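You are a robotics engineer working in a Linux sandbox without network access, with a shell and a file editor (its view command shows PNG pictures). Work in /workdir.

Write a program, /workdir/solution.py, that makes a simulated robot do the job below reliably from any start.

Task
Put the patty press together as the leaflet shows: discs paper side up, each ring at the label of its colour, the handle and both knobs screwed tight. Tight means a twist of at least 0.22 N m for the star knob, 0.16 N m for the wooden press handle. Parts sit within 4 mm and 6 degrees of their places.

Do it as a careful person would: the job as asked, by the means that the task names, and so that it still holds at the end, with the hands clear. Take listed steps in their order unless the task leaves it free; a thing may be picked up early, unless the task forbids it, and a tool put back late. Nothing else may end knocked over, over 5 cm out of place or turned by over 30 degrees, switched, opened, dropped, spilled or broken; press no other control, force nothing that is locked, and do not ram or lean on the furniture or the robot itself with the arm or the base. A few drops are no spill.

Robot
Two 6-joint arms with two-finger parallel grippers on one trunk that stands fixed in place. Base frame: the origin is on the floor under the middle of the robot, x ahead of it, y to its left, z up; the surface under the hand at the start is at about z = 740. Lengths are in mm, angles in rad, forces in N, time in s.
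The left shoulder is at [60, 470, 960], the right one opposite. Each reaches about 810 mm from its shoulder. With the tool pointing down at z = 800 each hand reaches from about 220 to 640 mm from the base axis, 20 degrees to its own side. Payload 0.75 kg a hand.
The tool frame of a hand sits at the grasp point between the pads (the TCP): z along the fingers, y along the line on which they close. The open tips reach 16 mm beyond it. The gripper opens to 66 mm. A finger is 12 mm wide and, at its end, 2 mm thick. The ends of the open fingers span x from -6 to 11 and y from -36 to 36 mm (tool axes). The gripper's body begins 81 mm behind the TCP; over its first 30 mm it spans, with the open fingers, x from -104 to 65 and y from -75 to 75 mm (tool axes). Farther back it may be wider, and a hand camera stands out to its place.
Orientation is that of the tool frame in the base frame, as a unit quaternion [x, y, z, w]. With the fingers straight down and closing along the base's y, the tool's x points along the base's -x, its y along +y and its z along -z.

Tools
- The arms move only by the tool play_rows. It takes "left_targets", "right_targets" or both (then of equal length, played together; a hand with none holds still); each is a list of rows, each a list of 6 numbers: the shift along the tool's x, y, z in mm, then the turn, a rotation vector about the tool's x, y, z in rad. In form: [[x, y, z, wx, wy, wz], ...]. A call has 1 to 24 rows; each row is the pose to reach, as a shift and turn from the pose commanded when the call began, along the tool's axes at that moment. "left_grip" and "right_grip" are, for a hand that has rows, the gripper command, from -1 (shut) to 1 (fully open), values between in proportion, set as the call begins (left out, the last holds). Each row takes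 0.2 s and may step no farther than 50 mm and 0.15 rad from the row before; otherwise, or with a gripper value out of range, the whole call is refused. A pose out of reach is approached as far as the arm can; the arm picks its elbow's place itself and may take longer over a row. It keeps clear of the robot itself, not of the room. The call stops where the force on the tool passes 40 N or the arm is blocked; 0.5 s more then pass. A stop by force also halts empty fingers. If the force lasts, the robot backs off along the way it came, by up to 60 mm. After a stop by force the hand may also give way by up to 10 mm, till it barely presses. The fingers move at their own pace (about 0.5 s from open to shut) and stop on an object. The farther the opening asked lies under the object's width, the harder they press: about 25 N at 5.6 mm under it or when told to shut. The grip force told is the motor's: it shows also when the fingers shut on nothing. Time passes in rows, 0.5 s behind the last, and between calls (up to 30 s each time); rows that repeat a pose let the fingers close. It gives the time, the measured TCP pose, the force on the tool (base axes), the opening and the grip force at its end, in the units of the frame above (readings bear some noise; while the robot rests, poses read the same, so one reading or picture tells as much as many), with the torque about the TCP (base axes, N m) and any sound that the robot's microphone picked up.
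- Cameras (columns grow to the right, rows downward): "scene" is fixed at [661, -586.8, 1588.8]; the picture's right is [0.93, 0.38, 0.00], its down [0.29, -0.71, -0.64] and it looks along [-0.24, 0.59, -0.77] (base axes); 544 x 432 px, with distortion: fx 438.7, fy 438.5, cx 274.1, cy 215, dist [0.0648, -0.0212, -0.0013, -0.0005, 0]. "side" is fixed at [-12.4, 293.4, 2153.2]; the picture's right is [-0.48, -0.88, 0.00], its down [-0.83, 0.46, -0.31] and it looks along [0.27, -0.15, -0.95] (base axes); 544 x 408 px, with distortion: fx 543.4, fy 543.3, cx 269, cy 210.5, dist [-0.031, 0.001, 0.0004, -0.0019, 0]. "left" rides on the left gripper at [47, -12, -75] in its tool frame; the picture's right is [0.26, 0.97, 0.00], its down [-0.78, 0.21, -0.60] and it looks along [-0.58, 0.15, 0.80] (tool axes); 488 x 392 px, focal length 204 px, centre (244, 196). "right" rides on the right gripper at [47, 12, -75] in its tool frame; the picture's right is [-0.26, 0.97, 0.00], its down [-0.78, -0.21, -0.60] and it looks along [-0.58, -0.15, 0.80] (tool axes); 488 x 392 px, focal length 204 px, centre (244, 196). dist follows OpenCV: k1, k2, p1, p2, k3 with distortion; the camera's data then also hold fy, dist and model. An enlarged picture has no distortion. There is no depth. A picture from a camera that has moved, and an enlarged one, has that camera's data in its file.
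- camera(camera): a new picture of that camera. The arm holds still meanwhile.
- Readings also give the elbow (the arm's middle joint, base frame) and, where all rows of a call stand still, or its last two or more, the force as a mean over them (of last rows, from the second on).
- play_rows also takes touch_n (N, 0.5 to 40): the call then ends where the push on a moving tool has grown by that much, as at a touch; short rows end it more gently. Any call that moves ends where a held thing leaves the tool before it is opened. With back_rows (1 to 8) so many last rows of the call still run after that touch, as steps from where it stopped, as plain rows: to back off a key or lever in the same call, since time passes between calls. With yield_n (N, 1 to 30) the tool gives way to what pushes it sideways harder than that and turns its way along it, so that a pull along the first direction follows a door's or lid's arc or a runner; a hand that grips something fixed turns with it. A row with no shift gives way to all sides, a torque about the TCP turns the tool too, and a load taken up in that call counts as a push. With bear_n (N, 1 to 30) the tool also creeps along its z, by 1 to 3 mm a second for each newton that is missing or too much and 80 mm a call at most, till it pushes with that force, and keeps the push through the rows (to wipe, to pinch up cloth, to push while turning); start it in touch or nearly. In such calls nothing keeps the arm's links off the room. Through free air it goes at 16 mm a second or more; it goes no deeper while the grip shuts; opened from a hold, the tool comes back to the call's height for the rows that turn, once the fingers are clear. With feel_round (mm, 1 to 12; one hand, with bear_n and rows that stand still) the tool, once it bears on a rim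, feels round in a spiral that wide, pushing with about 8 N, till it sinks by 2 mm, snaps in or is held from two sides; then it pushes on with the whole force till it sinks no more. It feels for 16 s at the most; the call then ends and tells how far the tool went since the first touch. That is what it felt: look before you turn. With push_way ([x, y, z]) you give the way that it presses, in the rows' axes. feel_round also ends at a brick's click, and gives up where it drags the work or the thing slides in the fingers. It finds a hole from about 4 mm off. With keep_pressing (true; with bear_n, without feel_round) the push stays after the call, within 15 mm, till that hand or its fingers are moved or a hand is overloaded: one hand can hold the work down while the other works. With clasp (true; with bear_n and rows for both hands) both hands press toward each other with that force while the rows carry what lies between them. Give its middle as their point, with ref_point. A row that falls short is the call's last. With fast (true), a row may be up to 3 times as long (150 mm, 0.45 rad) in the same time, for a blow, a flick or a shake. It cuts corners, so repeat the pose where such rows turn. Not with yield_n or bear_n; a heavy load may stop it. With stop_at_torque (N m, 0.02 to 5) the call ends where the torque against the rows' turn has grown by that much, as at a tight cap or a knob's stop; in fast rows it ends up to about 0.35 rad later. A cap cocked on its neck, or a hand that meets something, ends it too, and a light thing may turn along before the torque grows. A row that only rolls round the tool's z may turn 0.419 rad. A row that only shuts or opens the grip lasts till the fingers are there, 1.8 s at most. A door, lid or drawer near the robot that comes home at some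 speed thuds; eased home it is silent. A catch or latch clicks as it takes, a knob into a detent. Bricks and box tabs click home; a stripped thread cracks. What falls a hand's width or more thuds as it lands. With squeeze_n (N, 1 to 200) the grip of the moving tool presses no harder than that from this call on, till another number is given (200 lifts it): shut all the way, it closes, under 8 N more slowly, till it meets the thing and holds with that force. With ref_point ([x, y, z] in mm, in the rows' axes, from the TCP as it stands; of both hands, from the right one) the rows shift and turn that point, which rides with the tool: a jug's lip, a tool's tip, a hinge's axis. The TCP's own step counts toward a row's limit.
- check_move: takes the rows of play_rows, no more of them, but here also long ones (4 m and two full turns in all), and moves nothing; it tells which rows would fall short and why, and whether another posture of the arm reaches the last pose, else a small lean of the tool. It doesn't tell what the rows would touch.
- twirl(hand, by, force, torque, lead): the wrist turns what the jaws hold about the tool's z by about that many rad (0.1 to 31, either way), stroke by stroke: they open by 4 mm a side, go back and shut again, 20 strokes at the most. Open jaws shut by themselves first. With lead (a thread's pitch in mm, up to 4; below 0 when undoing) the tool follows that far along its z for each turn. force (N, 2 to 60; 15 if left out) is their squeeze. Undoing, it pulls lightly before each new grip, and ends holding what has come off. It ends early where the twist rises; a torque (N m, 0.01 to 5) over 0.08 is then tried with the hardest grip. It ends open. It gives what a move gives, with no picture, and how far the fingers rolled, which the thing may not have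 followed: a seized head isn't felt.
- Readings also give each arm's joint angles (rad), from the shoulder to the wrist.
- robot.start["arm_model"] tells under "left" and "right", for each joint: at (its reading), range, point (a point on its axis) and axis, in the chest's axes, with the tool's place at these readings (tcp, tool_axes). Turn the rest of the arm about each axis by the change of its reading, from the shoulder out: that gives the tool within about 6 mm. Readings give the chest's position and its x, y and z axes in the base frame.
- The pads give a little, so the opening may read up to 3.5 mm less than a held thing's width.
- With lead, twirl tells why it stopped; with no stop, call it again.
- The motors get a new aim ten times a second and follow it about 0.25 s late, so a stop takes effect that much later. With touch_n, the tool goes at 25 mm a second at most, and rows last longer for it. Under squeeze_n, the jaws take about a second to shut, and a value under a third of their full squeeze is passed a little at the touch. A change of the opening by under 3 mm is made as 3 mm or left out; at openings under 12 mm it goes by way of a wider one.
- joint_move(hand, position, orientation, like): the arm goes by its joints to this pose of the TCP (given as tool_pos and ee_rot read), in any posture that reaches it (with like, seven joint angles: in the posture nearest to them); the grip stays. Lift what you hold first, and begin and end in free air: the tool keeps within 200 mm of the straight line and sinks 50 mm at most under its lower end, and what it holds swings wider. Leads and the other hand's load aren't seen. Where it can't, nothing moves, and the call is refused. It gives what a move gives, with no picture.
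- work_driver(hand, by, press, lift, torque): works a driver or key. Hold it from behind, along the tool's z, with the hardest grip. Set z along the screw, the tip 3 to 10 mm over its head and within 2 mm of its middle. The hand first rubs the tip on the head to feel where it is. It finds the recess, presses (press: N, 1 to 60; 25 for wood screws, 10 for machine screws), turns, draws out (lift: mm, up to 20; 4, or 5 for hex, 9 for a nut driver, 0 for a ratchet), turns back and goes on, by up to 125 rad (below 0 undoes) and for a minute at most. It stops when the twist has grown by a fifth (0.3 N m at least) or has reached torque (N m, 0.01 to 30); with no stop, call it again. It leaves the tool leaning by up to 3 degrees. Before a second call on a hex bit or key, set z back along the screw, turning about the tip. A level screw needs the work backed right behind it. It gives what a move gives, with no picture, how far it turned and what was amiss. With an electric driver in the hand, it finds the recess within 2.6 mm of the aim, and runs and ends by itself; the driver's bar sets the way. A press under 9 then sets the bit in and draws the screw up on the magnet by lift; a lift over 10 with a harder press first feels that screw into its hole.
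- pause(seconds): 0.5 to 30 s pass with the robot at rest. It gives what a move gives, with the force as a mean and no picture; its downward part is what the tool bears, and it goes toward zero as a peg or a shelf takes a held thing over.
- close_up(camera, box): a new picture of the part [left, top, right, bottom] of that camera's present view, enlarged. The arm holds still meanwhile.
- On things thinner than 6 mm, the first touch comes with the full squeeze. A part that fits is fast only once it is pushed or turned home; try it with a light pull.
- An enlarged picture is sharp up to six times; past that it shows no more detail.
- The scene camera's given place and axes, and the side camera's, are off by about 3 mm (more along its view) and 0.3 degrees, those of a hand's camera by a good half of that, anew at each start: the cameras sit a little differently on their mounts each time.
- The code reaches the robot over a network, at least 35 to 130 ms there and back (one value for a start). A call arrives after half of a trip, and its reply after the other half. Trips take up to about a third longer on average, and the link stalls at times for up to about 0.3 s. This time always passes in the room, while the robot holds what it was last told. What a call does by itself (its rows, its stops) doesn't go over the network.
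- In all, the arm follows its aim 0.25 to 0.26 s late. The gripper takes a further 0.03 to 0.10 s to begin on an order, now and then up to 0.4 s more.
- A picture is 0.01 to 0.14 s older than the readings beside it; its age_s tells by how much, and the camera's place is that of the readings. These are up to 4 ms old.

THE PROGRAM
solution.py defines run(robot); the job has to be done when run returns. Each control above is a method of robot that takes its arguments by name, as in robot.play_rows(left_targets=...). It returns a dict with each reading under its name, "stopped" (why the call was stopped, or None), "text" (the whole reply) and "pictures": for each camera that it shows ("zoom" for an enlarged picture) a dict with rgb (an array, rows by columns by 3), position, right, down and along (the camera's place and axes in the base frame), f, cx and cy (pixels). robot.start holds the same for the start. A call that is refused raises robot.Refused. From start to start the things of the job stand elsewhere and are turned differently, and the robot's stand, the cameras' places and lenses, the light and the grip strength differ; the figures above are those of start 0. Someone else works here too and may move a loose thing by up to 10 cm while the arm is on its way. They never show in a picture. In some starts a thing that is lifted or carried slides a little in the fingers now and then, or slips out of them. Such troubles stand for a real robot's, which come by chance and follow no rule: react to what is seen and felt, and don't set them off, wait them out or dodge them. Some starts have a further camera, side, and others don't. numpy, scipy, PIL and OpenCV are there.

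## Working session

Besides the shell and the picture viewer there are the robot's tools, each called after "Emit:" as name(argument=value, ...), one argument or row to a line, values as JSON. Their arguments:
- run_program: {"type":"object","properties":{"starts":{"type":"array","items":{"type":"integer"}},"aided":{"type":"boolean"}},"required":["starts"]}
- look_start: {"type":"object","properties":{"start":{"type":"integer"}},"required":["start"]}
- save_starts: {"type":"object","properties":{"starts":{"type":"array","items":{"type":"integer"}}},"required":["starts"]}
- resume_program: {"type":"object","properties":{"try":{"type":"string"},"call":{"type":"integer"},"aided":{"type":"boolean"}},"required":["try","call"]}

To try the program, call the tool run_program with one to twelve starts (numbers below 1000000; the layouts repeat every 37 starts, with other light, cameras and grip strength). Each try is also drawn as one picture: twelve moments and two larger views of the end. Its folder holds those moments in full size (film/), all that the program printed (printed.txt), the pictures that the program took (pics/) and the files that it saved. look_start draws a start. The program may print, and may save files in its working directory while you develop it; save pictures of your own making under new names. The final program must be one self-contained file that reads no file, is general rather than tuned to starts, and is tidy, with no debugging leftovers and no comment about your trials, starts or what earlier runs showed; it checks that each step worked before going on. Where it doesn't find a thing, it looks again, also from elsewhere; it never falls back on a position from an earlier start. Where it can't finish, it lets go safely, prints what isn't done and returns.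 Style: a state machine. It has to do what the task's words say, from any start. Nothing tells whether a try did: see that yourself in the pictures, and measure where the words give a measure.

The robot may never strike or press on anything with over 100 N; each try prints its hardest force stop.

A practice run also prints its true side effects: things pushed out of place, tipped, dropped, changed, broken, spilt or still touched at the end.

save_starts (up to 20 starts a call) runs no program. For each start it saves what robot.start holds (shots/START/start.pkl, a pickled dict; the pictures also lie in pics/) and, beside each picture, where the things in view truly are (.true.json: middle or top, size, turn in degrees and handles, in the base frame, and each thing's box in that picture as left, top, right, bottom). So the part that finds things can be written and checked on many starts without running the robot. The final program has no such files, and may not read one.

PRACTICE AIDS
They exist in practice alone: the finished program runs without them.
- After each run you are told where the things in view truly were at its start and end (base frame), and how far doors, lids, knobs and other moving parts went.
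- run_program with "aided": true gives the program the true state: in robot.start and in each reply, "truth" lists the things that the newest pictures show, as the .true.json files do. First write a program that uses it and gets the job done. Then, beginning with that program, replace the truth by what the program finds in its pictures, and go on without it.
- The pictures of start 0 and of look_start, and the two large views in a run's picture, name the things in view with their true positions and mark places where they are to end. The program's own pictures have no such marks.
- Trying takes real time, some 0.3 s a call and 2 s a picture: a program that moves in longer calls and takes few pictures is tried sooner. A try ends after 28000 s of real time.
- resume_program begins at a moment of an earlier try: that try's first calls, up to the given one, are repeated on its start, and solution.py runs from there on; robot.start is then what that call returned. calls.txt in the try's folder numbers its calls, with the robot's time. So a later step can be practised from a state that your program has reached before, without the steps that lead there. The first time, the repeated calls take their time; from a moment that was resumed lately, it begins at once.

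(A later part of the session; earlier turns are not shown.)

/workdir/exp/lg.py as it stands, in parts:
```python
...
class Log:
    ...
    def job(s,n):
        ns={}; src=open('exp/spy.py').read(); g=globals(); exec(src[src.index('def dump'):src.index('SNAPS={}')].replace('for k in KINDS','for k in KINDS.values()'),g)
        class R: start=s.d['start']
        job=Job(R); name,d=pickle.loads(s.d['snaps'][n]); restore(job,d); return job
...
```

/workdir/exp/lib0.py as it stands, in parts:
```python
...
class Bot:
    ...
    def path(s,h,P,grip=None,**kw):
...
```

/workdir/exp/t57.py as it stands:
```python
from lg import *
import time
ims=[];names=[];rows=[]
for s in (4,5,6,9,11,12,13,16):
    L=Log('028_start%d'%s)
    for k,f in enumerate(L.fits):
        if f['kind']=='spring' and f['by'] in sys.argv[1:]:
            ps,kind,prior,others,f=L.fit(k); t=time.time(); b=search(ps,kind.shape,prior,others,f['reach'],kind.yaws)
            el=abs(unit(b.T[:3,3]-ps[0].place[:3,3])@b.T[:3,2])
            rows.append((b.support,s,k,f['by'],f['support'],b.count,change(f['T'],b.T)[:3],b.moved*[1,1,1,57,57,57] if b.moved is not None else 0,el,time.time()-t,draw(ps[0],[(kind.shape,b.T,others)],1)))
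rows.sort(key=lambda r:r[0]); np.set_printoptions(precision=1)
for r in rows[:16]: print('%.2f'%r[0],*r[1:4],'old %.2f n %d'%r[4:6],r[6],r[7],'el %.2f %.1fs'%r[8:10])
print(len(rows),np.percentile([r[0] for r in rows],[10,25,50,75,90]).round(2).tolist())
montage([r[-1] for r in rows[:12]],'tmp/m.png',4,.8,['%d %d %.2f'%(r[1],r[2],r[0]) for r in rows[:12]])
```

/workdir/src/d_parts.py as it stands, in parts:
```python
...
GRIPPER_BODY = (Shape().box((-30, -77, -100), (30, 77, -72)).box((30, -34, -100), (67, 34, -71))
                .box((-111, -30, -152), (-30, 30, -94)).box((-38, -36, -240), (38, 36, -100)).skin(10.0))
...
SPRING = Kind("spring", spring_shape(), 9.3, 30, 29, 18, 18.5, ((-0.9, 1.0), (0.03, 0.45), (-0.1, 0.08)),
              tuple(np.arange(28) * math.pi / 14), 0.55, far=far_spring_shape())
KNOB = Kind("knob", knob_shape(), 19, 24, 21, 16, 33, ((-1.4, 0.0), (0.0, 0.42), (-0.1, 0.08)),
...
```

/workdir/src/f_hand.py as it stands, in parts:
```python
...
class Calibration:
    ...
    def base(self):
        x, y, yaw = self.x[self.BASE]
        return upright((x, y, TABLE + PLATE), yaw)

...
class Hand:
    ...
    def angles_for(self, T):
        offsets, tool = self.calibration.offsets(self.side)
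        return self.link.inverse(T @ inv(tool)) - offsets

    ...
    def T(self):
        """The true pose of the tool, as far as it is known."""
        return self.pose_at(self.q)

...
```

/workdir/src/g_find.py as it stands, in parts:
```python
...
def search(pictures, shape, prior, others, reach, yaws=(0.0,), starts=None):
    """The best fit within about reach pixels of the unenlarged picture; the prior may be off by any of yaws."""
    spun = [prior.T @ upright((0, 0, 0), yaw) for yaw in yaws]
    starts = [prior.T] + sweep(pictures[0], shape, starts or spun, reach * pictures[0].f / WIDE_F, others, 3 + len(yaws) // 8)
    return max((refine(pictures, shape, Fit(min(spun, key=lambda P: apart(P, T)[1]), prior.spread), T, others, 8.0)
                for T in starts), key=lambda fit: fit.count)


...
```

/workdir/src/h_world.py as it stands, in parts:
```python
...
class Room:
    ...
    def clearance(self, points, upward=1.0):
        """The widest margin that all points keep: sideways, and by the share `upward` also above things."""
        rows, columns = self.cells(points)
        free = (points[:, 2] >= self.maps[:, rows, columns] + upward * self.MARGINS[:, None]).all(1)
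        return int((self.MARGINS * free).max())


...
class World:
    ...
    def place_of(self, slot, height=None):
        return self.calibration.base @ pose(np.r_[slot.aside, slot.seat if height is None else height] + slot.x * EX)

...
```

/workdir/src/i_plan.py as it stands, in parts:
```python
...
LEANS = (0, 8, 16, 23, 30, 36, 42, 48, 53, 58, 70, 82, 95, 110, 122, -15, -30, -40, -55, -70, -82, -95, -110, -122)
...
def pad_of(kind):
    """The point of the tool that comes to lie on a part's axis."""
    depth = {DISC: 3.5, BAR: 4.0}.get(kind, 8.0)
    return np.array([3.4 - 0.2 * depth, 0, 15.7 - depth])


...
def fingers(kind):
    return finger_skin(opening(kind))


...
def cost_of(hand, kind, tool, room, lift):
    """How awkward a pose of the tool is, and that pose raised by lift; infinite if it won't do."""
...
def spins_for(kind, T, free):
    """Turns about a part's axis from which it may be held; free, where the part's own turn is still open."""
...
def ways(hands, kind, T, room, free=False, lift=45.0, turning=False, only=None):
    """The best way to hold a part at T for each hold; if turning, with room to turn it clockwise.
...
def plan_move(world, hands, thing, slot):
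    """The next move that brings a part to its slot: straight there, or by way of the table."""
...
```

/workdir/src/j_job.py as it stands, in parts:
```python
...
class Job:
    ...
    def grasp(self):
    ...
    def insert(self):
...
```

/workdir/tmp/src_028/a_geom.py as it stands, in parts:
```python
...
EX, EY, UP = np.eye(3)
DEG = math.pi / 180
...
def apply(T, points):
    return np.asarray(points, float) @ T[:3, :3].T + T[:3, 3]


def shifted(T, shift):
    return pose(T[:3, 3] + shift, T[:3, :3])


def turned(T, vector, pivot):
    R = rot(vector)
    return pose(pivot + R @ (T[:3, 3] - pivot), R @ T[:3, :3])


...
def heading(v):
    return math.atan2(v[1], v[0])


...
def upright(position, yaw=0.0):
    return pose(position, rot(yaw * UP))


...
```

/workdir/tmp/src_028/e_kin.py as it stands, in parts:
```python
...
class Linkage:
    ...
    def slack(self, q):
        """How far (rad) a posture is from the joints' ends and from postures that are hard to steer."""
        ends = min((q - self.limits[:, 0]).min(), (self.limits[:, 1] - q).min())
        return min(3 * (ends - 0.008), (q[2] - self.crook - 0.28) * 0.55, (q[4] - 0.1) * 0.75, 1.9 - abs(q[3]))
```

View /workdir/tmp/m.png

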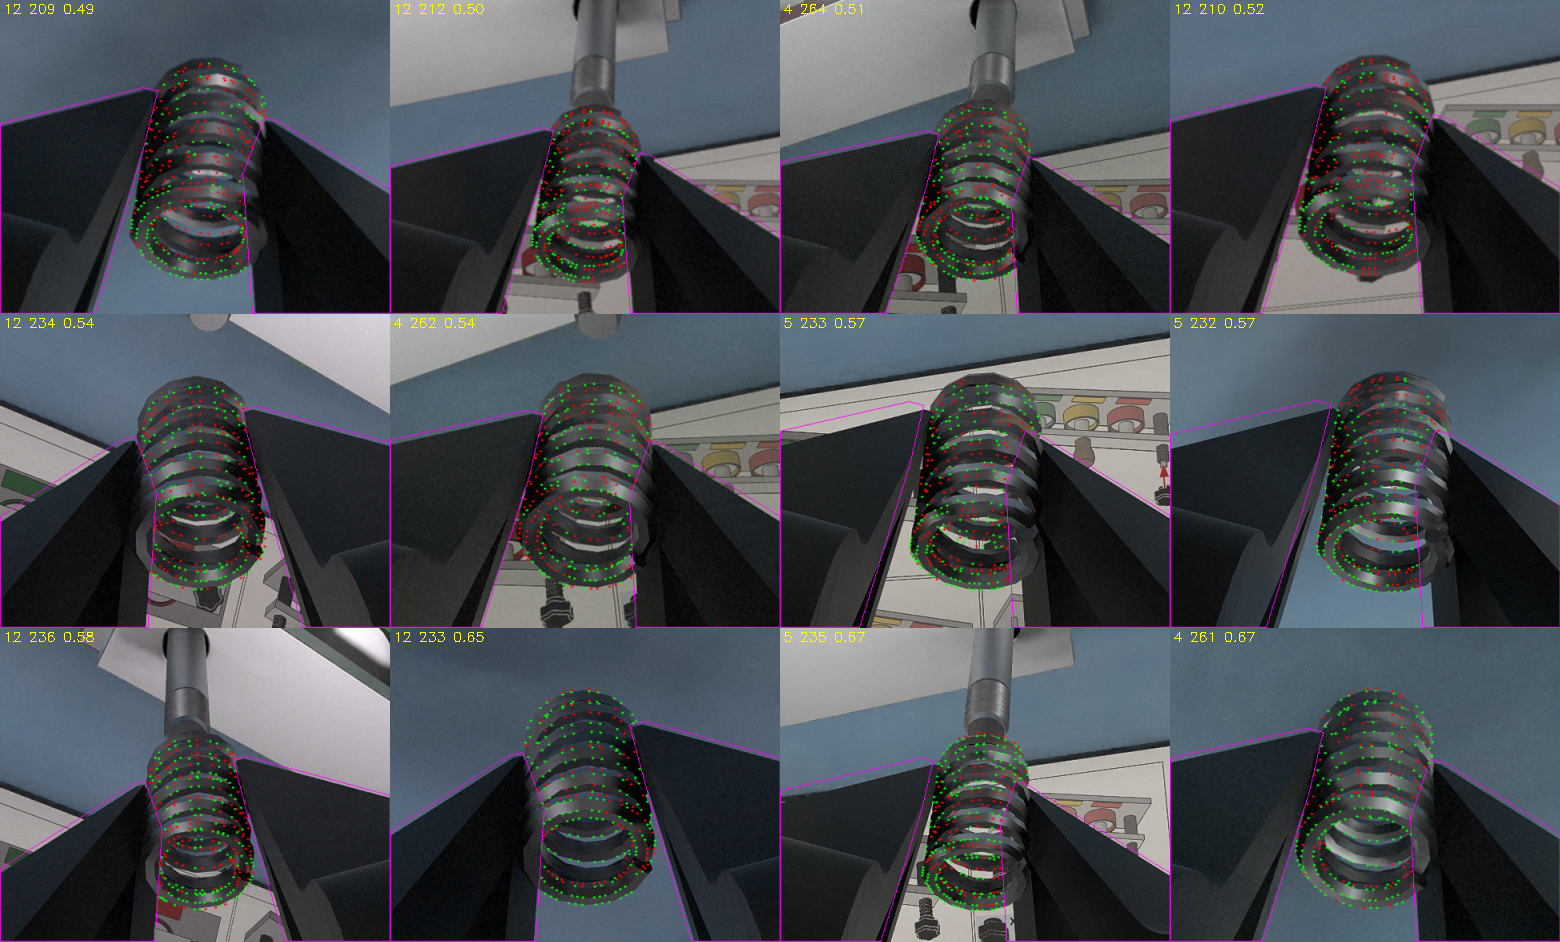

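```bash
cd /workdir && sed -i 's#3 + len(yaws) // 8#3 + len(yaws) // 2#' src/g_find.py && ./py exp/t57.py see_held | (head -8; tail -1); ./py exp/t57.py locate | (head -6; tail -1); sed -i 's/^print(len(rows)/print([round(float(r[0]),2) for r in rows if .35<r[0]<.78]); print(len(rows)/' exp/t57.py;  ./py exp/t57.py confirmed | tail -2
```

```text
0.53 12 212 see_held old 0.53 n 115 [ 0.7  0.8 -0.8] [ 0.6  0.7 -0.6 -1.6 -0.7  1. ] el 0.78 0.8s
0.54 12 210 see_held old 0.51 n 114 [ 1.3  0.  -2.2] [ 1.2  0.1 -2.1 -0.5 -0.1  1. ] el 0.77 0.9s
0.54 4 262 see_held old 0.69 n 100 [-0.7  0.4 -0. ] [-0.3  0.7 -0.3 -0.8 -0.1  1.1] el 0.84 0.9s
0.57 5 232 see_held old 0.37 n 106 [ 0.6  1.9 -1.3] [ 0.6  2.  -0.9  0.6 -0.4  0.4] el 0.77 0.9s
0.58 12 236 see_held old 0.68 n 113 [-1.   0.   0.2] [-0.9 -0.   0.2  0.1 -0.8 -0.1] el 0.82 0.9s
0.59 12 209 see_held old 0.56 n 124 [ 1.5  0.5 -2.3] [ 0.8  0.5 -1.8 -0.4  1.2  1.4] el 0.77 0.9s
0.59 5 233 see_held old 0.69 n 111 [ 0.9 -0.2 -0.7] [ 0.9 -0.3 -1.   0.3 -2.  -0.4] el 0.73 0.9s
0.60 12 234 see_held old 0.62 n 110 [ 0.4  0.  -1.2] [ 0.3  0.  -1.3  1.3 -1.9  1.3] el 0.84 1.0s
0.18 4 269 locate old 0.21 n 43 [-2.4 -1.7 -1. ] [ 1.  -1.8 -0.8 -0.2 -0.  -0.5] el 0.80 1.0s
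0.48 6 250 locate old 0.46 n 116 [ 1.   1.1 -0.1] [ 1.5  0.3 -0.5 -0.1 -0.1 -3.7] el 0.70 1.0s
0.63 6 256 locate old 0.55 n 131 [ 0.4 -1.3 -3.7] [-0.3  0.3  0.1  0.1  0.  -5. ] el 0.94 1.0s
0.67 16 164 locate old 0.55 n 130 [-0.4  0.3  1.5] [-0.9  0.9  0.8  0.1  0.2  0.8] el 0.98 0.8s
0.68 12 208 locate old 0.56 n 152 [-1.5  1.9  2.9] [-2.9  1.4  2.2 -0.2  0.2 -1.5] el 0.86 0.9s
0.69 5 261 locate old 0.50 n 155 [-1.2  0.1  1.5] [-0.8 -0.6 -0.9 -0.1  0.5  0.8] el 0.90 1.0s
[0.37, 0.37, 0.37, 0.38, 0.38, 0.4, 0.42, 0.43, 0.46, 0.47, 0.48, 0.55, 0.6, 0.62, 0.69, 0.74, 0.77, 0.78]
78 [0.32, 0.42, 0.82, 0.86, 0.89]
```

```bash
cd /workdir && sed -i 's#math.pi / 14), 0.55, far#math.pi / 14), 0.52, far#' src/d_parts.py; grep -m1 found runs/028_start10/notes.txt; awk '/approach sleeve/{f=1} f' runs/028_start10/notes.txt | cut -c1-190 | grep -v "held \[\|come_down" | head -120
```

```text
   found [('bar', 384, -51), ('sleeve', 456, -264), ('knob', 392, -266), ('spring', 577, -233), ('yellow ring', 489, 176), ('knob', 528, -383), ('follower', 572, 169), ('sleeve', 593, 20), ('follower', 751, 266), ('red ring', 643, 316), ('spring', 593, -297), ('disc', 372, 162), ('disc', 398, 250), ('disc', 443, 343), ('green ring', 491, 262), ('follower', 565, 287)] missing ['handle']
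[826] approach sleeve on th t=934 cpu=88 real=1047
   fit143 track_base base sup 1.00 n 100 [-2.7 -1.2 -0.1 -0.1  0.4 -0. ]
[831] grasp sleeve on th t=945 cpu=90 real=1056
   fit144 locate sleeve sup 0.76 n 130 [-1.   0.  -1.5  0.1 -0.4 -0.1]
      at [ 459.8 -272.1  739.7] [212.6 -45.2 -14.3] err [-3.3 -5.1 -0.3] tilt 0
      lower 8 calls [ 0.4 -0.2  0.1  0.2 -0.4  0.2] [212.3 -45.5  18.9] 0.2 0.4 0.3 0.1 0.4 0.3 0.6 0.4 
   fit145 see_held sleeve sup 0.67 n 90 [ 0.  -0.  -0.4 -0.1 -0.2 -0. ]
   slid? sup 0.68 n 92 [ 0.  -0.  -0.4 -0.1 -0.3 -0. ]
[850] carry sleeve on th t=963 cpu=91 real=1071
   fit146 see_held sleeve sup 0.76 n 102 [-0.1 -0.1  3.5  0.2  0.1  0. ]
   slid? sup 0.75 n 103 [-0.2 -0.1  4.   0.1  0.3 -0. ]
   fit147 track_base base sup 0.89 n 276 [ 0.5  0.7  0.2 -0.  -0.   0. ]
[854] set_down sleeve on th t=969 cpu=94 real=1081
   fit148 see_held sleeve sup 0.84 n 113 [-0. -0.  0. -0.  0. -0.]
      lower 9 calls [-0.3 -0.4 -1.1 -0.2 -0.   0. ] [  32.3 -168.6  -13.9] 0.7 0.7 1.4 1.2 0.8 0.6 0.6 0.4 0.5 
[877] choose sleeve on th t=991 cpu=94 real=1103
   plan left 23 0.3 0.7 [335.9 -92.2 763. ] None
[877] approach sleeve on th t=991 cpu=94 real=1104
   fit149 track_base base sup 0.87 n 110 [-1.3  0.7 -1.8  0.4  0.2 -0.2]
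[885] grasp sleeve on th t=1010 cpu=97 real=1118
   fit150 locate sleeve sup 0.81 n 140 [-0.4  1.6 -2.2 -0.1 -0.2 -0.1]
      at [336.1 -93.7 739.8] [  34.4 -168.6  -14.2] err [-0.9 -5.6 -0.2] tilt 0
      lower 8 calls [-0.3  0.5  1.   0.  -0.1  0.1] [  35.  -168.3   18. ] 0.3 1.0 1.2 1.1 0.8 1.0 1.4 0.6 
   fit151 see_held sleeve sup 0.92 n 135 [ 0.5  0.2  0.5  0.1  0.7 -0. ]
[905] carry sleeve on th t=1029 cpu=97 real=1138
   fit152 see_held sleeve sup 0.81 n 118 [ 0.1  0.1 -0.  -0.1  0.1  0. ]
   slid? sup 0.81 n 118 [ 0.1  0.1 -0.  -0.1  0.1  0. ]
   fit153 track_base base sup 0.99 n 348 [-0.3 -1.9  1.2 -0.2 -0.   0.1]
      base err [-1.3 -6.6  0. ] tilt 0 | held err [-0.5 -7.5 -0.4] tilt 0
[909] insert sleeve on th t=1033 cpu=98 real=1145
   fit154 see_held sleeve sup 0.82 n 119 [ 0.  -0.   0.   0.   0.2 -0. ]
   slid? sup 0.82 n 119 [ 0.  -0.   0.   0.   0.1 -0. ]
   fit155 track_base base sup 0.97 n 411 [ 0.2 -0.2  0.2 -0.   0.   0.1]
      base err [-1.2 -6.6  0. ] tilt 0 | held err [-0.5 -6.8  0.1] tilt 1
      lower 8 calls [-0.1  0.3 -0.3 -0.2  0.   0. ] [-136.7    0.1   95.3] 0.6 0.4 0.4 0.4 0.4 0.1 0.2 0.3 
      lower 10 calls [-0.7 -0.5 -0.1 -0.4  0.1 -0.2] [-137.5    0.7    0.1]  
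[941] verify sleeve on th t=1062 cpu=98 real=1184
   fit156 track_base base sup 0.95 n 211 [ 0.6 -0.   0.4 -0.1 -0.1  0.2]
      base err [-1.3 -6.5  0. ] tilt 0 
   fit157 locate sleeve sup 0.69 n 119 [ 0.  -0.3 -0.  -0.4 -0.5  0. ]
      at [504.5  77.1 754. ] [-136.7    0.    -0. ] err [-0.7 -6.7 -0. ] tilt 0
[943] choose sleeve on th t=1062 cpu=99 real=1185
[943] search sleeve on th t=1062 cpu=99 real=1185
   fit158 track_base base sup 0.99 n 230 [-0.5 -0.3 -0.6 -0.   0.1 -0.1]
   fit159 track_base base sup 0.97 n 32 [ 0.6 -0.5  0.5 -0.1 -0.1  0. ]
   fit160 track_base base sup 0.00 n 0 [0. 0. 0. 0. 0. 0.]
   fit161 track_base base sup 0.00 n 0 [0. 0. 0. 0. 0. 0.]
   fit162 track_base base sup 0.00 n 0 [0. 0. 0. 0. 0. 0.]
   fit163 track_base base sup 0.93 n 78 [ 0.6  1.6 -0.5  0.2  0.   0.1]
   fit164 confirmed spring sup 0.50 n 74 [-0.1 -1.5  1.6  0.   0.6 -0.1]
   fit165 confirmed sleeve sup 0.64 n 88 [ 3.1 -1.2  2.3  0.2 -0.1 -2.1]
   fit166 track_base base sup 0.00 n 0 [0. 0. 0. 0. 0. 0.]
   fit167 track_base base sup 0.87 n 261 [-0.9 -0.3 -1.7 -0.   0.2  0.2]
   fit168 confirmed spring sup 0.45 n 75 [ 0.7  5.1  0.6 -0.1 -0.4 -5.4]
   fit169 confirmed spring sup 0.23 n 25 [ 0.1  0.6  0.8  0.  -0.2  0.1]
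   fit170 track_base base sup 0.89 n 235 [-1.   0.8 -0.6  0.1  0.1 -0.2]
   fit171 confirmed spring sup 0.44 n 72 [ 0.2  1.5 -0.7  0.   0.5 -2. ]
   fit172 track_base base sup 0.99 n 110 [-2.8  0.3 -1.8 -0.2  0.2  0.3]
   fit173 confirmed spring sup 0.46 n 68 [ 0.4  2.7 -1.4  0.1  0.5 -1.1]
   fit174 track_base base sup 0.00 n 0 [0. 0. 0. 0. 0. 0.]
   fit175 track_base base sup 0.00 n 0 [0. 0. 0. 0. 0. 0.]
   fit176 confirmed sleeve sup 0.50 n 41 [ 0.4  0.1  0.9 -0.3 -0.5  0.2]
   fit177 track_base base sup 0.98 n 114 [-1.7 -1.6 -0.9 -0.2  0.3  0.1]
   fit178 confirmed handle sup 0.98 n 55 [ 0.3 -0.1 -0.1  0.2 -0.2  1.6]
   fit179 track_base base sup 0.99 n 188 [ 0.4  0.1 -0.5  0.1  0.  -0.1]
   fit180 track_base base sup 0.00 n 0 [0. 0. 0. 0. 0. 0.]
   fit181 track_base base sup 0.00 n 0 [0. 0. 0. 0. 0. 0.]
   fit182 track_base base sup 0.00 n 0 [0. 0. 0. 0. 0. 0.]
[1006] choose sleeve on th t=1197 cpu=149 real=1330
[1006] search sleeve on th t=1197 cpu=149 real=1330
   fit183 track_base base sup 0.00 n 0 [0. 0. 0. 0. 0. 0.]
   fit184 track_base base sup 0.00 n 0 [0. 0. 0. 0. 0. 0.]
   fit185 track_base base sup 1.00 n 44 [-1.7 -1.2 -1.  -0.2  0.3  0. ]
   fit186 confirmed spring sup 0.35 n 54 [ 0.2 -0.7  1.1  0.  -0.5  0.4]
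   fit187 track_base base sup 0.97 n 139 [ 1.3 -0.5 -0.7 -0.1 -0.2  0.1]
   fit188 confirmed spring sup 0.48 n 68 [ 1.1 -2.  -1.6  0.  -0.   0.3]
   fit189 confirmed spring sup 0.60 n 62 [-2.2  3.2 -2.1 -0.1  0.1 56.1]
   fit190 confirmed spring sup 0.76 n 90 [ -2.7   2.3   3.6  -2.2   0.4 114.9]
   fit191 track_base base sup 0.77 n 77 [ 0.9  1.2  0.9  0.2 -0.1 -0. ]
   fit192 confirmed sleeve sup 0.89 n 76 [-0.  -1.5 -2.4  0.   1.3  0. ]
   fit193 confirmed sleeve sup 0.92 n 79 [ 0.1  0.7  0.2  0.   1.6 -0.5]
[1025] choose sleeve on th t=1233 cpu=164 real=1371
   plan right 58 0.8 2.6 [ 280.9 -227.7  751. ] None
[1025] approach sleeve on th t=1233 cpu=165 real=1372
   fit194 track_base base sup 1.00 n 14 [-1.4  0.6 -0.8  0.1  0.2  0. ]
   fit195 confirmed spring sup 0.58 n 84 [ 0.1 -2.4  0.9  0.   0.1  1.5]
[1030] choose sleeve on th t=1242 cpu=168 real=1381
   plan right 58 2.0 2.6 [282.  -4. 751.] None
[1030] approach sleeve on th t=1242 cpu=169 real=1382
   fit196 track_base base sup 0.97 n 102 [ 0.1  0.9  0.9  0.3 -0.1 -0.2]
   fit197 confirmed spring sup 0.50 n 72 [-0.  -0.4  1.4  0.   0.7  2.4]
   fit198 confirmed spring sup 0.53 n 80 [ 0.2 -0.2 -0.9  0.   0.5  1.1]
   fit199 confirmed spring sup 0.50 n 75 [ 0.4  1.  -2.2 -0.  -0.4  0.3]
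[1036] grasp sleeve on th t=1252 cpu=172 real=1392
   fit200 locate sleeve sup 0.60 n 72 [-1.  -1.4  0.3 -0.1 -3.3  0.4]
   TROUBLE the sleeve isn't seen where it should be
[1042] recover sleeve on th t=1260 cpu=172 real=1395
   fit201 track_base base sup 0.89 n 178 [ 1.   0.2  0.7 -0.  -0.3  0.1]
   fit202 confirmed spring sup 0.56 n 87 [-0.6  0.3 -0.3 -0.1 -0.7  1.3]
   fit203 confirmed spring sup 0.54 n 80 [-0.3  4.  -1.1 -0.1 -0.9  1. ]
   fit204 confirmed spring sup 0.64 n 97 [ 0.1 -0.5 -0.5 -0.  -0.5  1.3]
[1054] choose sleeve on th t=1268 cpu=175 real=1407
[1054] search sleeve on th t=1268 cpu=175 real=1407
   fit205 track_base base sup 0.86 n 258 [-0.8 -0.3 -1.8 -0.   0.2  0.2]
   fit206 confirmed spring sup 0.44 n 73 [ 0.2 -1.9 -0.7 -0.  -0.2 -4.1]
   fit207 track_base base sup 0.97 n 84 [ 0.9  0.8  0.4  0.1 -0.1  0.1]
   fit208 confirmed spring sup 0.51 n 83 [-0.3 -0.3  0.8  0.1  0.8  0.5]
   fit209 track_base base sup 0.00 n 0 [0. 0. 0. 0. 0. 0.]
   fit210 track_base base sup 0.00 n 0 [0. 0. 0. 0. 0. 0.]
   fit211 track_base base sup 0.92 n 34 [-0.2 -0.6  0.6 -0.1 -0.  -0.1]
   fit212 track_base base sup 0.99 n 242 [-0.5  0.  -0.6  0.1  0.1 -0. ]
   fit213 track_base base sup 0.97 n 209 [-0.6 -0.3 -0.8 -0.   0.2 -0. ]
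   fit214 track_base base sup 0.98 n 111 [-1.6 -1.7 -1.1 -0.2  0.2  0.2]
   fit215 track_base base sup 0.00 n 0 [0. 0. 0. 0. 0. 0.]
   fit216 track_base base sup 0.00 n 0 [0. 0. 0. 0. 0. 0.]
   fit217 track_base base sup 0.00 n 0 [0. 0. 0. 0. 0. 0.]
   fit218 track_base base sup 0.00 n 0 [0. 0. 0. 0. 0. 0.]
   fit219 track_base base sup 0.90 n 279 [-0.2  0.9  0.   0.1  0.  -0.1]
   fit220 track_base base sup 0.88 n 122 [-2.   0.2 -1.4 -0.1  0.1  0.2]
   fit221 track_base base sup 0.00 n 0 [0. 0. 0. 0. 0. 0.]
```

```bash
cd /workdir && cat > exp/t58.py <<'E'
from lg import *
L=Log('028_start10'); job=L.job(943); w=job.world; slot=next(s for s in w.slots if not s.done)
print(w.leaflet.T[:3,3],heading(w.leaflet.T[:,1])/DEG, w.calibration.base[:3,3])
for th in w.things:
    if th.kind is slot.kind:
        room=w.room(th); print(th.middle)
        print({(k[0].side,k[1]):round(v.cost,1) for k,v in ways(job.hands,th.kind,th.T,room).items()})
        print({(k[0].side,k[1]):round(v.cost,1) for k,v in ways(job.hands,th.kind,w.place_of(slot),room,True,130).items()})
        for h in job.hands:
          for lean in (0,8,16,23,30,36,42,48,53,58,-15,-30):
            r=[]
            for sp in spins_for(th.kind,th.T,False):
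                tool=th.T@upright((0,0,0),sp)@grasp(th.kind,lean); sl=min(h.link.slack(h.angles_for(T)) for T in (tool,shifted(tool,45*UP)))
                r.append('.' if sl<0 else 'B' if room.clearance(apply(tool,GRIPPER_BODY))<4 else 'f' if room.clearance(apply(tool,fingers(th.kind)),0)<2 else '+')
            print(h.side[0],'%3d'%lean,''.join(r))
E
./py exp/t58.py; ./py exp/lg.py 028_start10 165 192 193 200; ls runs/028_start10 runs/028_start10/film
```

```text
[645.34 -46.1  743.07] 92.9340353186586 [504.66 -59.52 754.  ]
[593.48  20.13 763.  ]
{}
{('right', 0): np.float64(0.8), ('right', 8): np.float64(0.9), ('right', 16): np.float64(1.0), ('right', 23): np.float64(0.8), ('right', 30): np.float64(1.3), ('right', 36): np.float64(1.5), ('right', 42): np.float64(1.6), ('right', 48): np.float64(2.0), ('right', 53): np.float64(2.4), ('right', 58): np.float64(2.7), ('right', -15): np.float64(1.1), ('right', -30): np.float64(1.1), ('right', -40): np.float64(1.4), ('right', -55): np.float64(2.6)}
r   0 ........................
r   8 ........................
r  16 ........................
r  23 ........................
r  30 ........................
r  36 ........................
r  42 ...B....................
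r  48 ..BBB...................
r  53 ..BBB...................
r  58 ..B.B...................
r -15 ........................
r -30 ........................
l   0 ........................
l   8 ........................
l  16 ........................
l  23 ........................
l  30 .....................B..
l  36 ....................BBBB
l  42 ...................BBBBB
l  48 ...................BBBBB
l  53 ...................BBBBB
l  58 ...................BB..B
l -15 ........................
l -30 .........BB.............
runs/028_start10:
calls.txt
film
film.png
log.pkl
notes.txt
pics
printed.txt
solution.py

runs/028_start10/film:
00_0s.png
01_51s.png
02_98s.png
03_177s.png
04_271s.png
05_424s.png
06_625s.png
07_775s.png
08_953s.png
09_1242s.png
10_1530s.png
11_1868s.png
```

View /workdir/tmp/m.png

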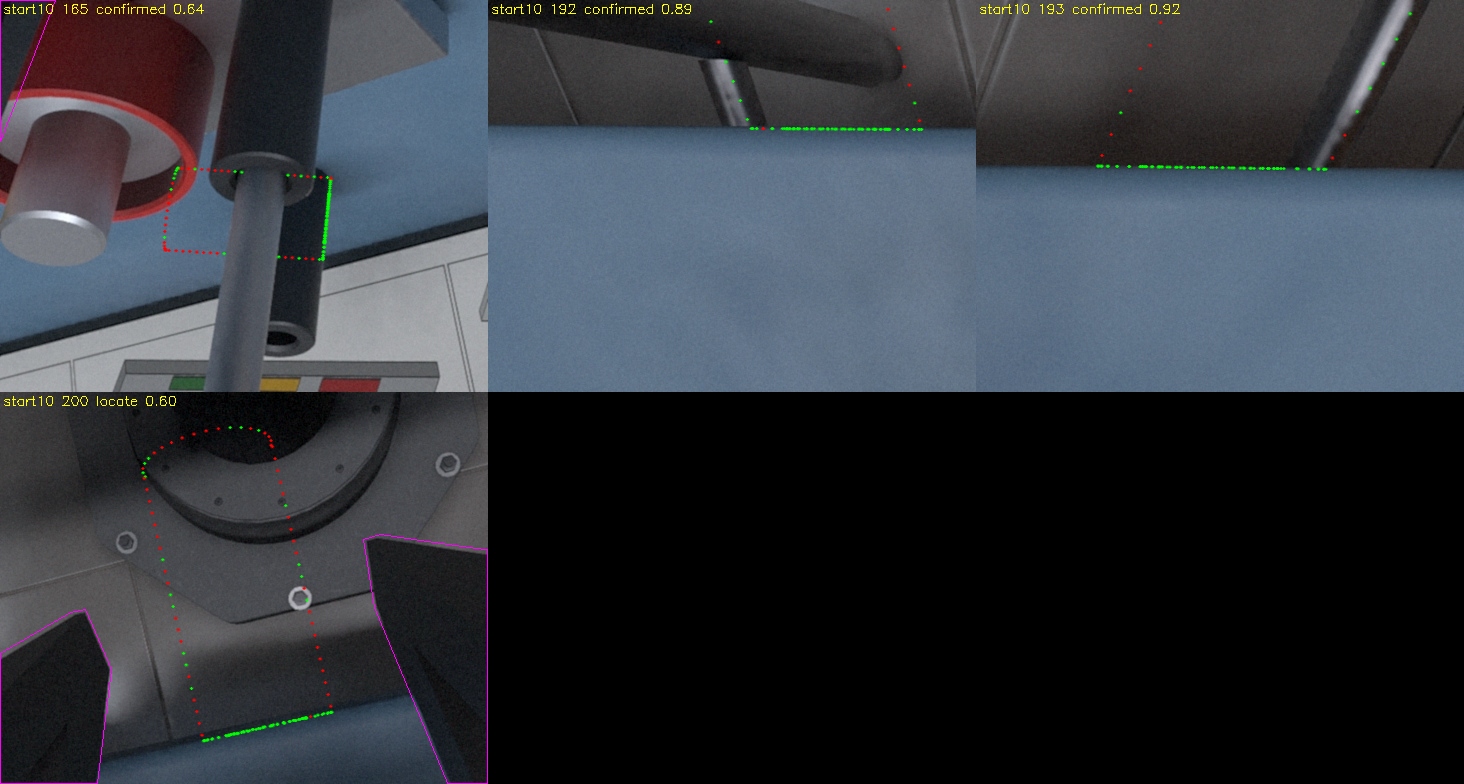

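View /workdir/runs/028_start10/film.png

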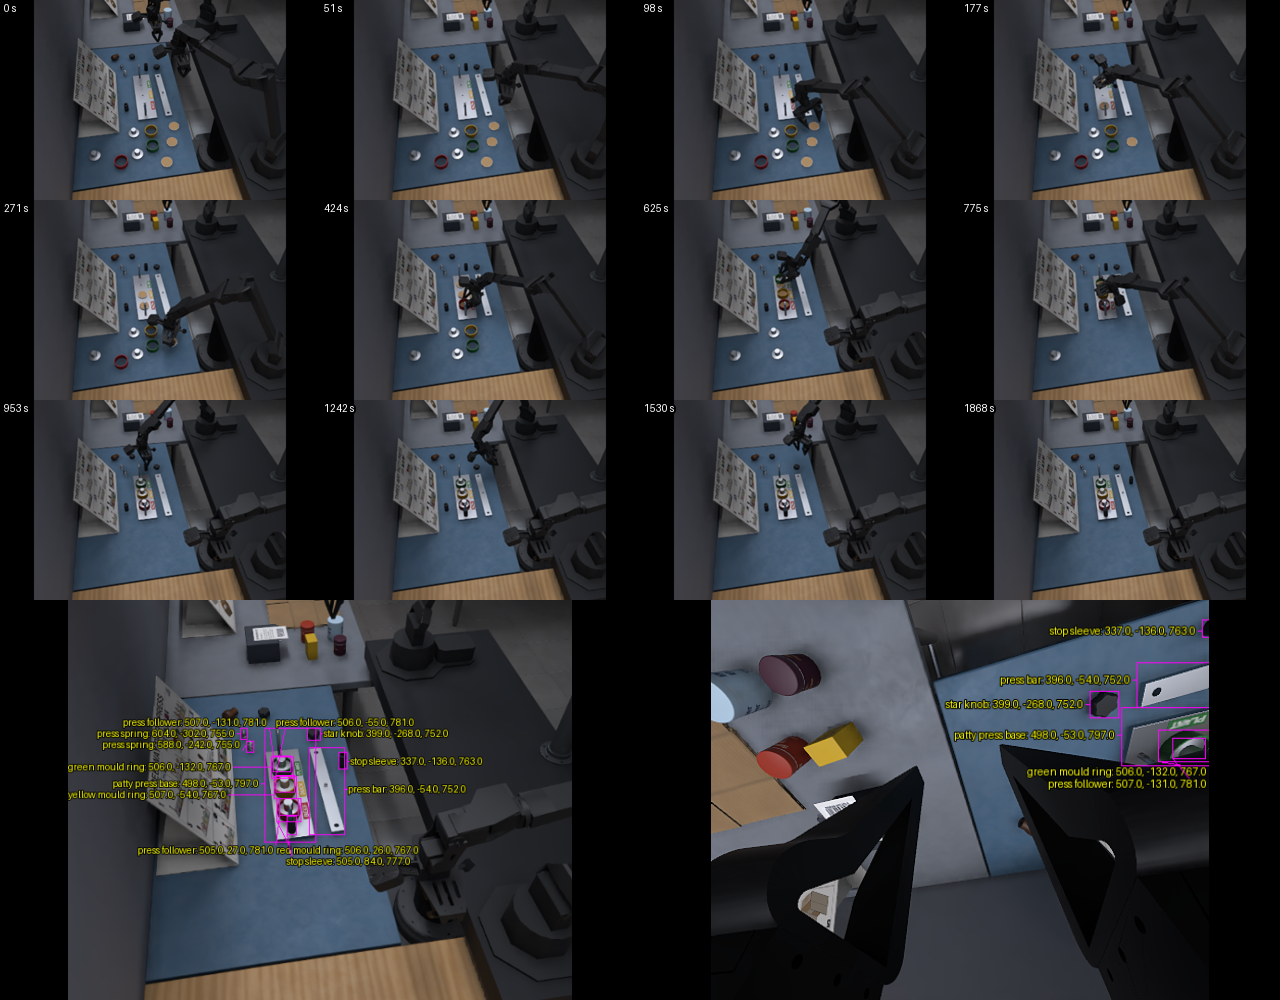

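```bash
cd /workdir && awk '/^\[1054\] search/{f=1} f' runs/028_start10/notes.txt | grep -v "track_base\|confirmed\|come_down\|see_held\|slid\|choose" | cut -c1-150 | head -70
```

```text
[1054] search sleeve on th t=1268 cpu=175 real=1407
[1119] search sleeve on th t=1422 cpu=226 real=1556
[1161] search sleeve on th t=1517 cpu=259 real=1651
   plan right 53 0.7 2.3 [ 276.5 -458.8  751. ] None
[1172] approach sleeve on th t=1537 cpu=268 real=1673
[1177] search sleeve on th t=1546 cpu=271 real=1681
   plan right 53 0.7 2.3 [ 275.6 -446.8  751. ] None
[1181] approach sleeve on th t=1554 cpu=275 real=1689
[1187] grasp sleeve on th t=1562 cpu=277 real=1698
   fit257 locate sleeve sup 0.62 n 86 [-0.8 -0.4 -1.8 -0.   0.2  0.2]
      at [ 251.8 -447.1  749.3] [ 387.7 -252.2   -4.7] err [-323.2 -471.1  -13.8] tilt 0
      lower 7 calls [-0.6  0.  -0.2  0.1 -0.3 -0.3] [ 387.7 -218.6   -2.8] 0.7 1.2 0.5 0.1 1.0 0.5 0.6 
   TROUBLE the fingers haven't got the sleeve
[1201] recover sleeve on th t=1578 cpu=277 real=1705
[1213] search sleeve on th t=1586 cpu=281 real=1716
   plan right 48 1.5 2.0 [ 275.6 -447.5  751. ] None
[1217] approach sleeve on th t=1594 cpu=284 real=1724
[1222] search sleeve on th t=1603 cpu=287 real=1733
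   plan left 36 9.7 0.7 [598.2  15.8 763. ] [ 336. -142.  740.]
[1290] approach sleeve on th t=1756 cpu=338 real=1879
[1294] grasp sleeve on th t=1768 cpu=340 real=1889
   fit292 locate sleeve sup 0.83 n 144 [-1.4  1.8 -0.1  0.2  0.  -0. ]
      at [597.2  15.9 740. ] [-75.7  92.8 -14. ] err [-0.8 -8.1  0. ] tilt 0
      lower 14 calls [-0.8  1.  -7.1  0.2  0.4 -0.4] [-74.7  93.6  26.1] 1.5 2.7 1.4 3.3 1.2 2.1 1.3 
   TROUBLE the fingers don't get down beside the sleeve
[1315] recover sleeve on th t=1788 cpu=340 real=1903
   plan left 36 9.4 2.2 [597.4  16.6 763. ] [ 336. -142.  740.]
[1328] approach sleeve on th t=1798 cpu=344 real=1916
[1332] grasp sleeve on th t=1807 cpu=346 real=1922
   fit296 locate sleeve sup 0.83 n 143 [-1.2  1.6 -0.4  0.2  0.  -0. ]
      at [597.4  16.3 740. ] [-76.1  92.9 -14. ] err [-0.6 -7.7 -0. ] tilt 0
      lower 9 calls [ 1.3 -1.7  2.6 -0.2  0.   0.2] [-77.8  91.6  16.4] 0.6 0.8 1.4 1.2 1.0 0.8 2.1 
      held [17.9  0.2 33.2] w 20.8 err [-0.6 -8.2 -0.7] tilt 0
[1354] carry sleeve on th t=1828 cpu=347 real=1940
      held [17.9  0.2 33.2] w 20.8 err [-2.5 -6.1 -3.8] tilt 1
[1358] set_down sleeve on th t=1834 cpu=349 real=1949
      held [17.9  0.2 33.2] w 20.8 err [-0.7 -5.8 -1.9] tilt 1
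      lower 10 calls [-0.5 -0.8  1.1 -0.3 -0.1  0.3] [  81.7 -167.8  -16.1] 1.6 2.0 2.0 0.8 1.1 0.6 0.9 
[1385] finish sleeve on th t=1860 cpu=349 real=1973
```

```bash
cd /workdir && grep -m1 found runs/028_start15/notes.txt; awk '/verify bar/{f=1} f' runs/028_start15/notes.txt | grep -v "track_base\|come_down\|see_held\|slid" | cut -c1-150 | head -50; ./py - <<'E'
import sys; sys.path.insert(0,'exp')
from lg import *
L=Log('028_start15')
for t in L.d['start']['truth']: print(t['name'],t['centre'],t['yaw'],t['tilt'],end='; ')
E
```

```text
   found [('follower', 413, 62), ('sleeve', 500, -444), ('disc', 373, 148), ('yellow ring', 501, 67), ('bar', 333, -59), ('follower', 553, 214), ('follower', 608, 317), ('handle', 621, -369), ('knob', 358, -329), ('spring', 386, -463), ('spring', 453, -507), ('knob', 304, -422), ('sleeve', 548, -495), ('red ring', 446, 303), ('green ring', 445, 215), ('disc', 356, 217), ('disc', 285, 240)] missing []
[1136] verify bar t=1264 cpu=130 real=1415
      base err [1.8 2.1 0. ] tilt 0 
   fit184 locate bar sup 0.97 n 258 [ 0.1  0.6 -0.4  0.1 -0.4  0.3]
      at [ 488.7 -216.3  799.6] [-0.5  0.3 45.6] err [ 1.6  2.6 -0.4] tilt 0
[1138] choose bar t=1264 cpu=130 real=1417
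[1138] search handle t=1264 cpu=130 real=1417
   fit189 confirmed spring sup 0.44 n 68 [ 0.3  1.3  0.9 -0.  -0.4 -1.3]
   fit194 confirmed spring sup 0.33 n 33 [-1.1 -0.9 -2.6 -0.1 -0.1  1.9]
   fit201 confirmed spring sup 0.46 n 75 [-0.4 -0.5  0.   0.   0.4  1.6]
[1195] choose handle t=1376 cpu=158 real=1519
[1195] search handle t=1376 cpu=158 real=1519
   fit217 confirmed spring sup 0.43 n 65 [-2.1  1.4  0.4  0.3 -0.  -0.8]
[1252] choose handle t=1497 cpu=186 real=1627
[1252] finish handle t=1497 cpu=186 real=1627
patty press base [479.0, -221.0, 797.0] -76.0 0; lifter disc [372.0, 145.0, 744.0] -96.0 0; red mould ring [446.0, 302.0, 753.0] -140.0 0; press follower [413.0, 63.0, 758.0] 77.0 0; lifter disc [355.0, 215.0, 744.0] -90.0 0; yellow mould ring [500.0, 68.0, 753.0] -79.0 0; press follower [608.0, 316.0, 758.0] 105.0 0; lifter disc [285.0, 239.0, 744.0] 165.0 0; green mould ring [445.0, 215.0, 753.0] -90.0 0; press follower [552.0, 213.0, 758.0] -50.0 0; press bar [327.0, -56.0, 752.0] -86.0 0; stop sleeve [546.0, -487.0, 763.0] 109.0 0; press spring [452.0, -501.0, 755.0] -88.0 0; stop sleeve [497.0, -437.0, 763.0] 153.0 0; press spring [384.0, -457.0, 755.0] 161.0 0; star knob [355.0, -325.0, 752.0] 118.0 0; 
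```

```bash
cd /workdir && cat > exp/t58.py <<'E'
from lg import *
L=Log(sys.argv[1]); job=L.job(int(sys.argv[2])); w=job.world; slot=next(s for s in w.slots if not s.done)
print('leaflet',w.leaflet.T[:3,3],heading(w.leaflet.T[:,1])/DEG,'base', w.calibration.base[:3,3])
for th in w.things:
    if th.kind is slot.kind:
        room=w.room(th); print(th.middle,th.T[:3,2])
        print({(k[0].side[0],k[1]):round(float(v.cost),1) for k,v in ways(job.hands,th.kind,th.T,room).items()})
        print({(k[0].side[0],k[1]):round(float(v.cost),1) for k,v in ways(job.hands,th.kind,w.place_of(slot),room,True,slot.entry-slot.seat+30,slot.twist>0).items()})
        for h in job.hands:
          out=[]
          for lean in sorted(LEANS):
            r=[]
            for sp in spins_for(th.kind,th.T,False):
                tool=th.T@upright((0,0,0),sp)@grasp(th.kind,lean); sl=min(h.link.slack(h.angles_for(T)) for T in (tool,shifted(tool,45*UP)))
                r.append('.' if tool[2,2]>-.5 else ',' if sl<0 else 'B' if room.clearance(apply(tool,GRIPPER_BODY))<4 else 'f' if room.clearance(apply(tool,fingers(th.kind)),0)<2 else '+')
            if set(r)-set('.'): out.append('%d:%s'%(lean,''.join(r)))
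          print(h.side,*out)
print(plan_move(w,job.hands,th,slot).cost)
E
./py exp/t58.py 028_start15 1138; ls runs/028_start15/film
```

```text
leaflet [ 592.92 -104.53  743.66] 90.7426846938794 base [ 488.53 -216.93  754.  ]
[ 622.21 -355.66  756.3 ] [0.94 0.3  0.15]
{}
{('r', 0): 0.0, ('r', 8): 0.1, ('r', 16): 0.2, ('r', 23): 0.4, ('r', 30): 0.9, ('r', 36): 1.2, ('r', 42): 1.5, ('r', 48): 2.0, ('r', 53): 3.3, ('r', 58): 9.3, ('r', -15): 0.3, ('r', -30): 0.8, ('r', -40): 1.3, ('r', -55): 3.7}
right -122:.B -110:.B -95:., -82:., -70:., -55:., -40:., -30:., 23:,. 30:,. 36:,. 42:,. 48:,. 53:,. 58:,. 70:,. 82:B. 95:B. 110:B. 122:B.
left -122:., -110:., -95:., -82:., -70:., -55:., -40:., -30:., 23:,. 30:,. 36:,. 42:,. 48:,. 53:,. 58:,. 70:,. 82:,. 95:,. 110:,. 122:,.
0.5469377100887803
00_0s.png
01_50s.png
02_99s.png
03_143s.png
04_226s.png
05_353s.png
06_537s.png
07_700s.png
08_868s.png
09_1013s.png
10_1248s.png
11_1507s.png
```

View /workdir/runs/028_start15/film.png

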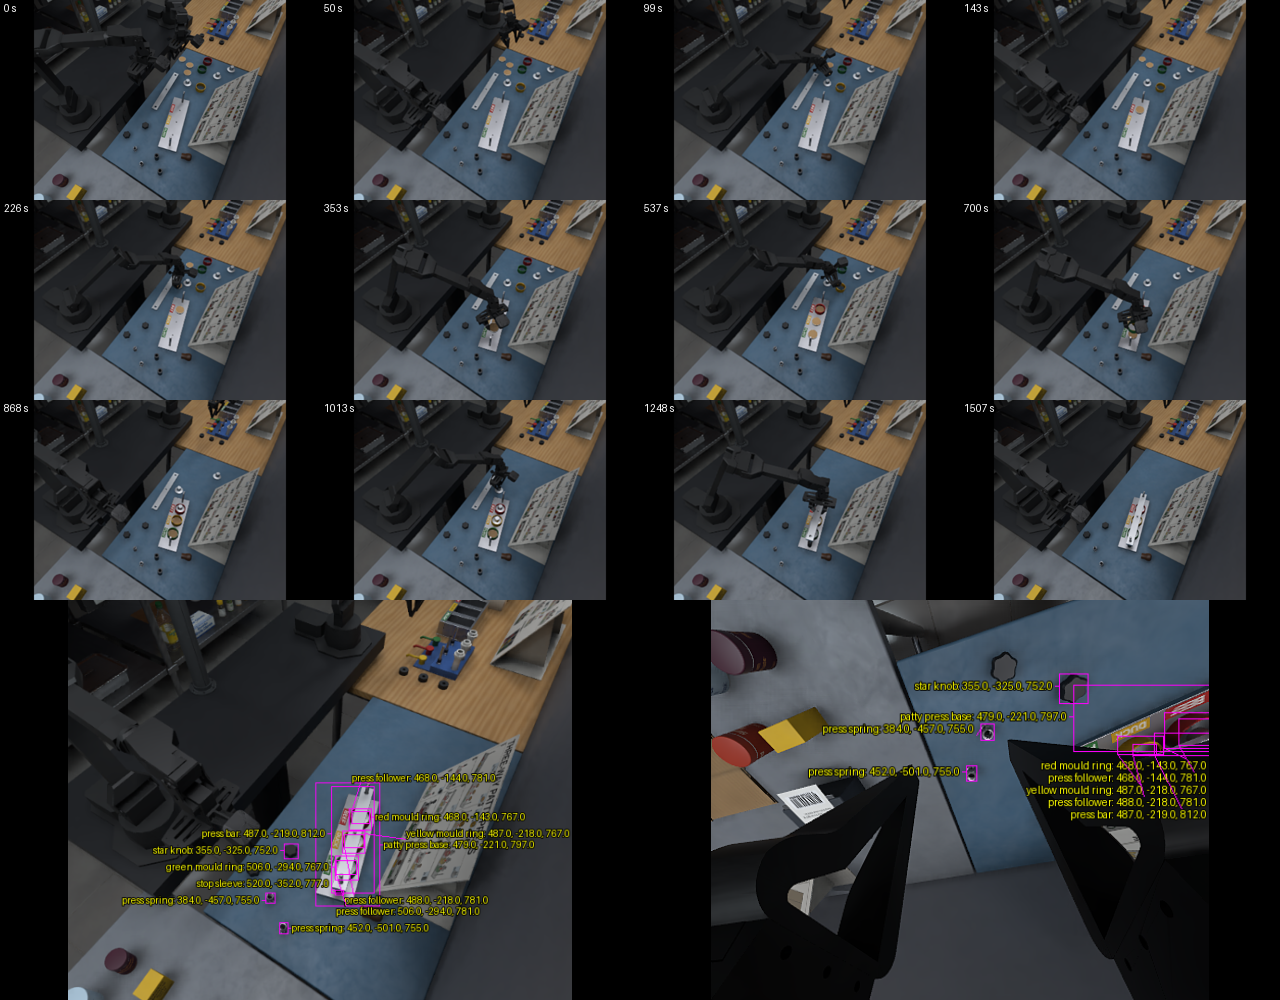

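```bash
cd /workdir && cat exp/off.py && ls -la tmp/survey.pkl && ls runs | tr '\n' ' ' | cut -c1-1500
```

```text
from dev import *
import time
class Fake:
    def __init__(s,start): s.start=start
def load(run):
    L=pickle.load(open(run+'/log.pkl','rb')); st=pickle.load(open(run+'/start.pkl','rb')); cal=Calibration(); H={s:Hand(Fake(st),s,cal) for s in('left','right')}
    return L,st,cal,H
def at(H,e):
    h=H[e['cam']]; h.calibration.travel(h.side,norm(h.q-e['q'])); h.q=e['q']; h.mount=e['mount']; h.width=e['width']; return h,h.placed([h.picture(e['data'])])[0]
STARTS=(0,1,2,4,5,6,7,8,9,13,15,16)
def true_base(st):
    b=[t for t in st['truth'] if 'base' in t['name']][0]; return upright((*b['centre'][:2],754),b['yaw']*DEG)@pose((0,8,0))
-rw-r--r-- 1 agent agent 293918185 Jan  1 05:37 tmp/survey.pkl
002_start0 003_start3 004_start0 005_start15 006_start0 007_start0 007_start13 008_start0 009_start0 010_start0 011_start0 012_start15 012_start3 013_start0 014_start0 014_start1 014_start13 014_start15 014_start16 014_start2 014_start4 014_start5 014_start6 014_start7 014_start8 014_start9 015_start0 015_start1 015_start7 016_start1 016_start7 016_start9 017_start0 018_start0 018_start1 019_start0 020_start0 021_start0 022_start0 022_start1 022_start2 022_start3 022_start7 022_start8 023_start0 023_start7 024_start0 024_start7 025_start7 026_start0 026_start1 026_start2 026_start3 026_start7 026_start8 027_start7 028_start10 028_start11 028_start12 028_start13 028_start14 028_start15 028_start16 028_start3 028_start4 028_start5 028_start6 028_start9 
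```

```bash
cd /workdir && cat > exp/t59.py <<'E'
from lg import *
for run,n in (('028_start10',943),('028_start15',1138)):
    L=Log(run); job=L.job(n); w=job.world; slot=next(s for s in w.slots if not s.done); th=next(t for t in w.things if t.kind is slot.kind); room=w.room(th); kind=th.kind
    pad=pad_of(kind); base=spins_for(kind,th.T,False)
    for name,rolls,cants,dz in (('plain',[0],[0],0),('fine',[0,7.5] if th.stands else [0],[0],0),('high',[0],[0],6),('roll',[-30,-20,-10,10,20,30] if not th.stands else [],[0],0),('cant10',[0],[-10,10],0),('cant20',[0],[-20,20],0),('cant30',[0],[-30,30],0)):
        res=[]
        for h in job.hands:
            for lean in LEANS:
                for sp in base:
                    for r in rolls:
                        for c in cants:
                            g=grasp(kind,lean); g=shifted(turned(g,c*DEG*EX,apply(g,pad)),dz*UP); tool=th.T@upright((0,0,0),sp+r*DEG)@g
                            k=cost_of(h,kind,tool,room,45)
                            if np.isfinite(k): res.append((round(float(k),1),h.side[0],lean,r,c,room.clearance(apply(tool,GRIPPER_BODY)),room.clearance(apply(tool,fingers(kind)),0)))
        print(run,name,len(res),sorted(res)[:3])
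E
./py exp/t59.py
```

```text
028_start10 plain 0 []
028_start10 fine 0 []
028_start10 high 0 []
028_start10 roll 0 []
028_start10 cant10 0 []
028_start10 cant20 0 []
028_start10 cant30 1 [(5.4, 'l', -40, 0, 30, 4, 22)]
028_start15 plain 0 []
028_start15 fine 0 []
028_start15 high 0 []
028_start15 roll 0 []
028_start15 cant10 0 []
028_start15 cant20 0 []
028_start15 cant30 0 []
```

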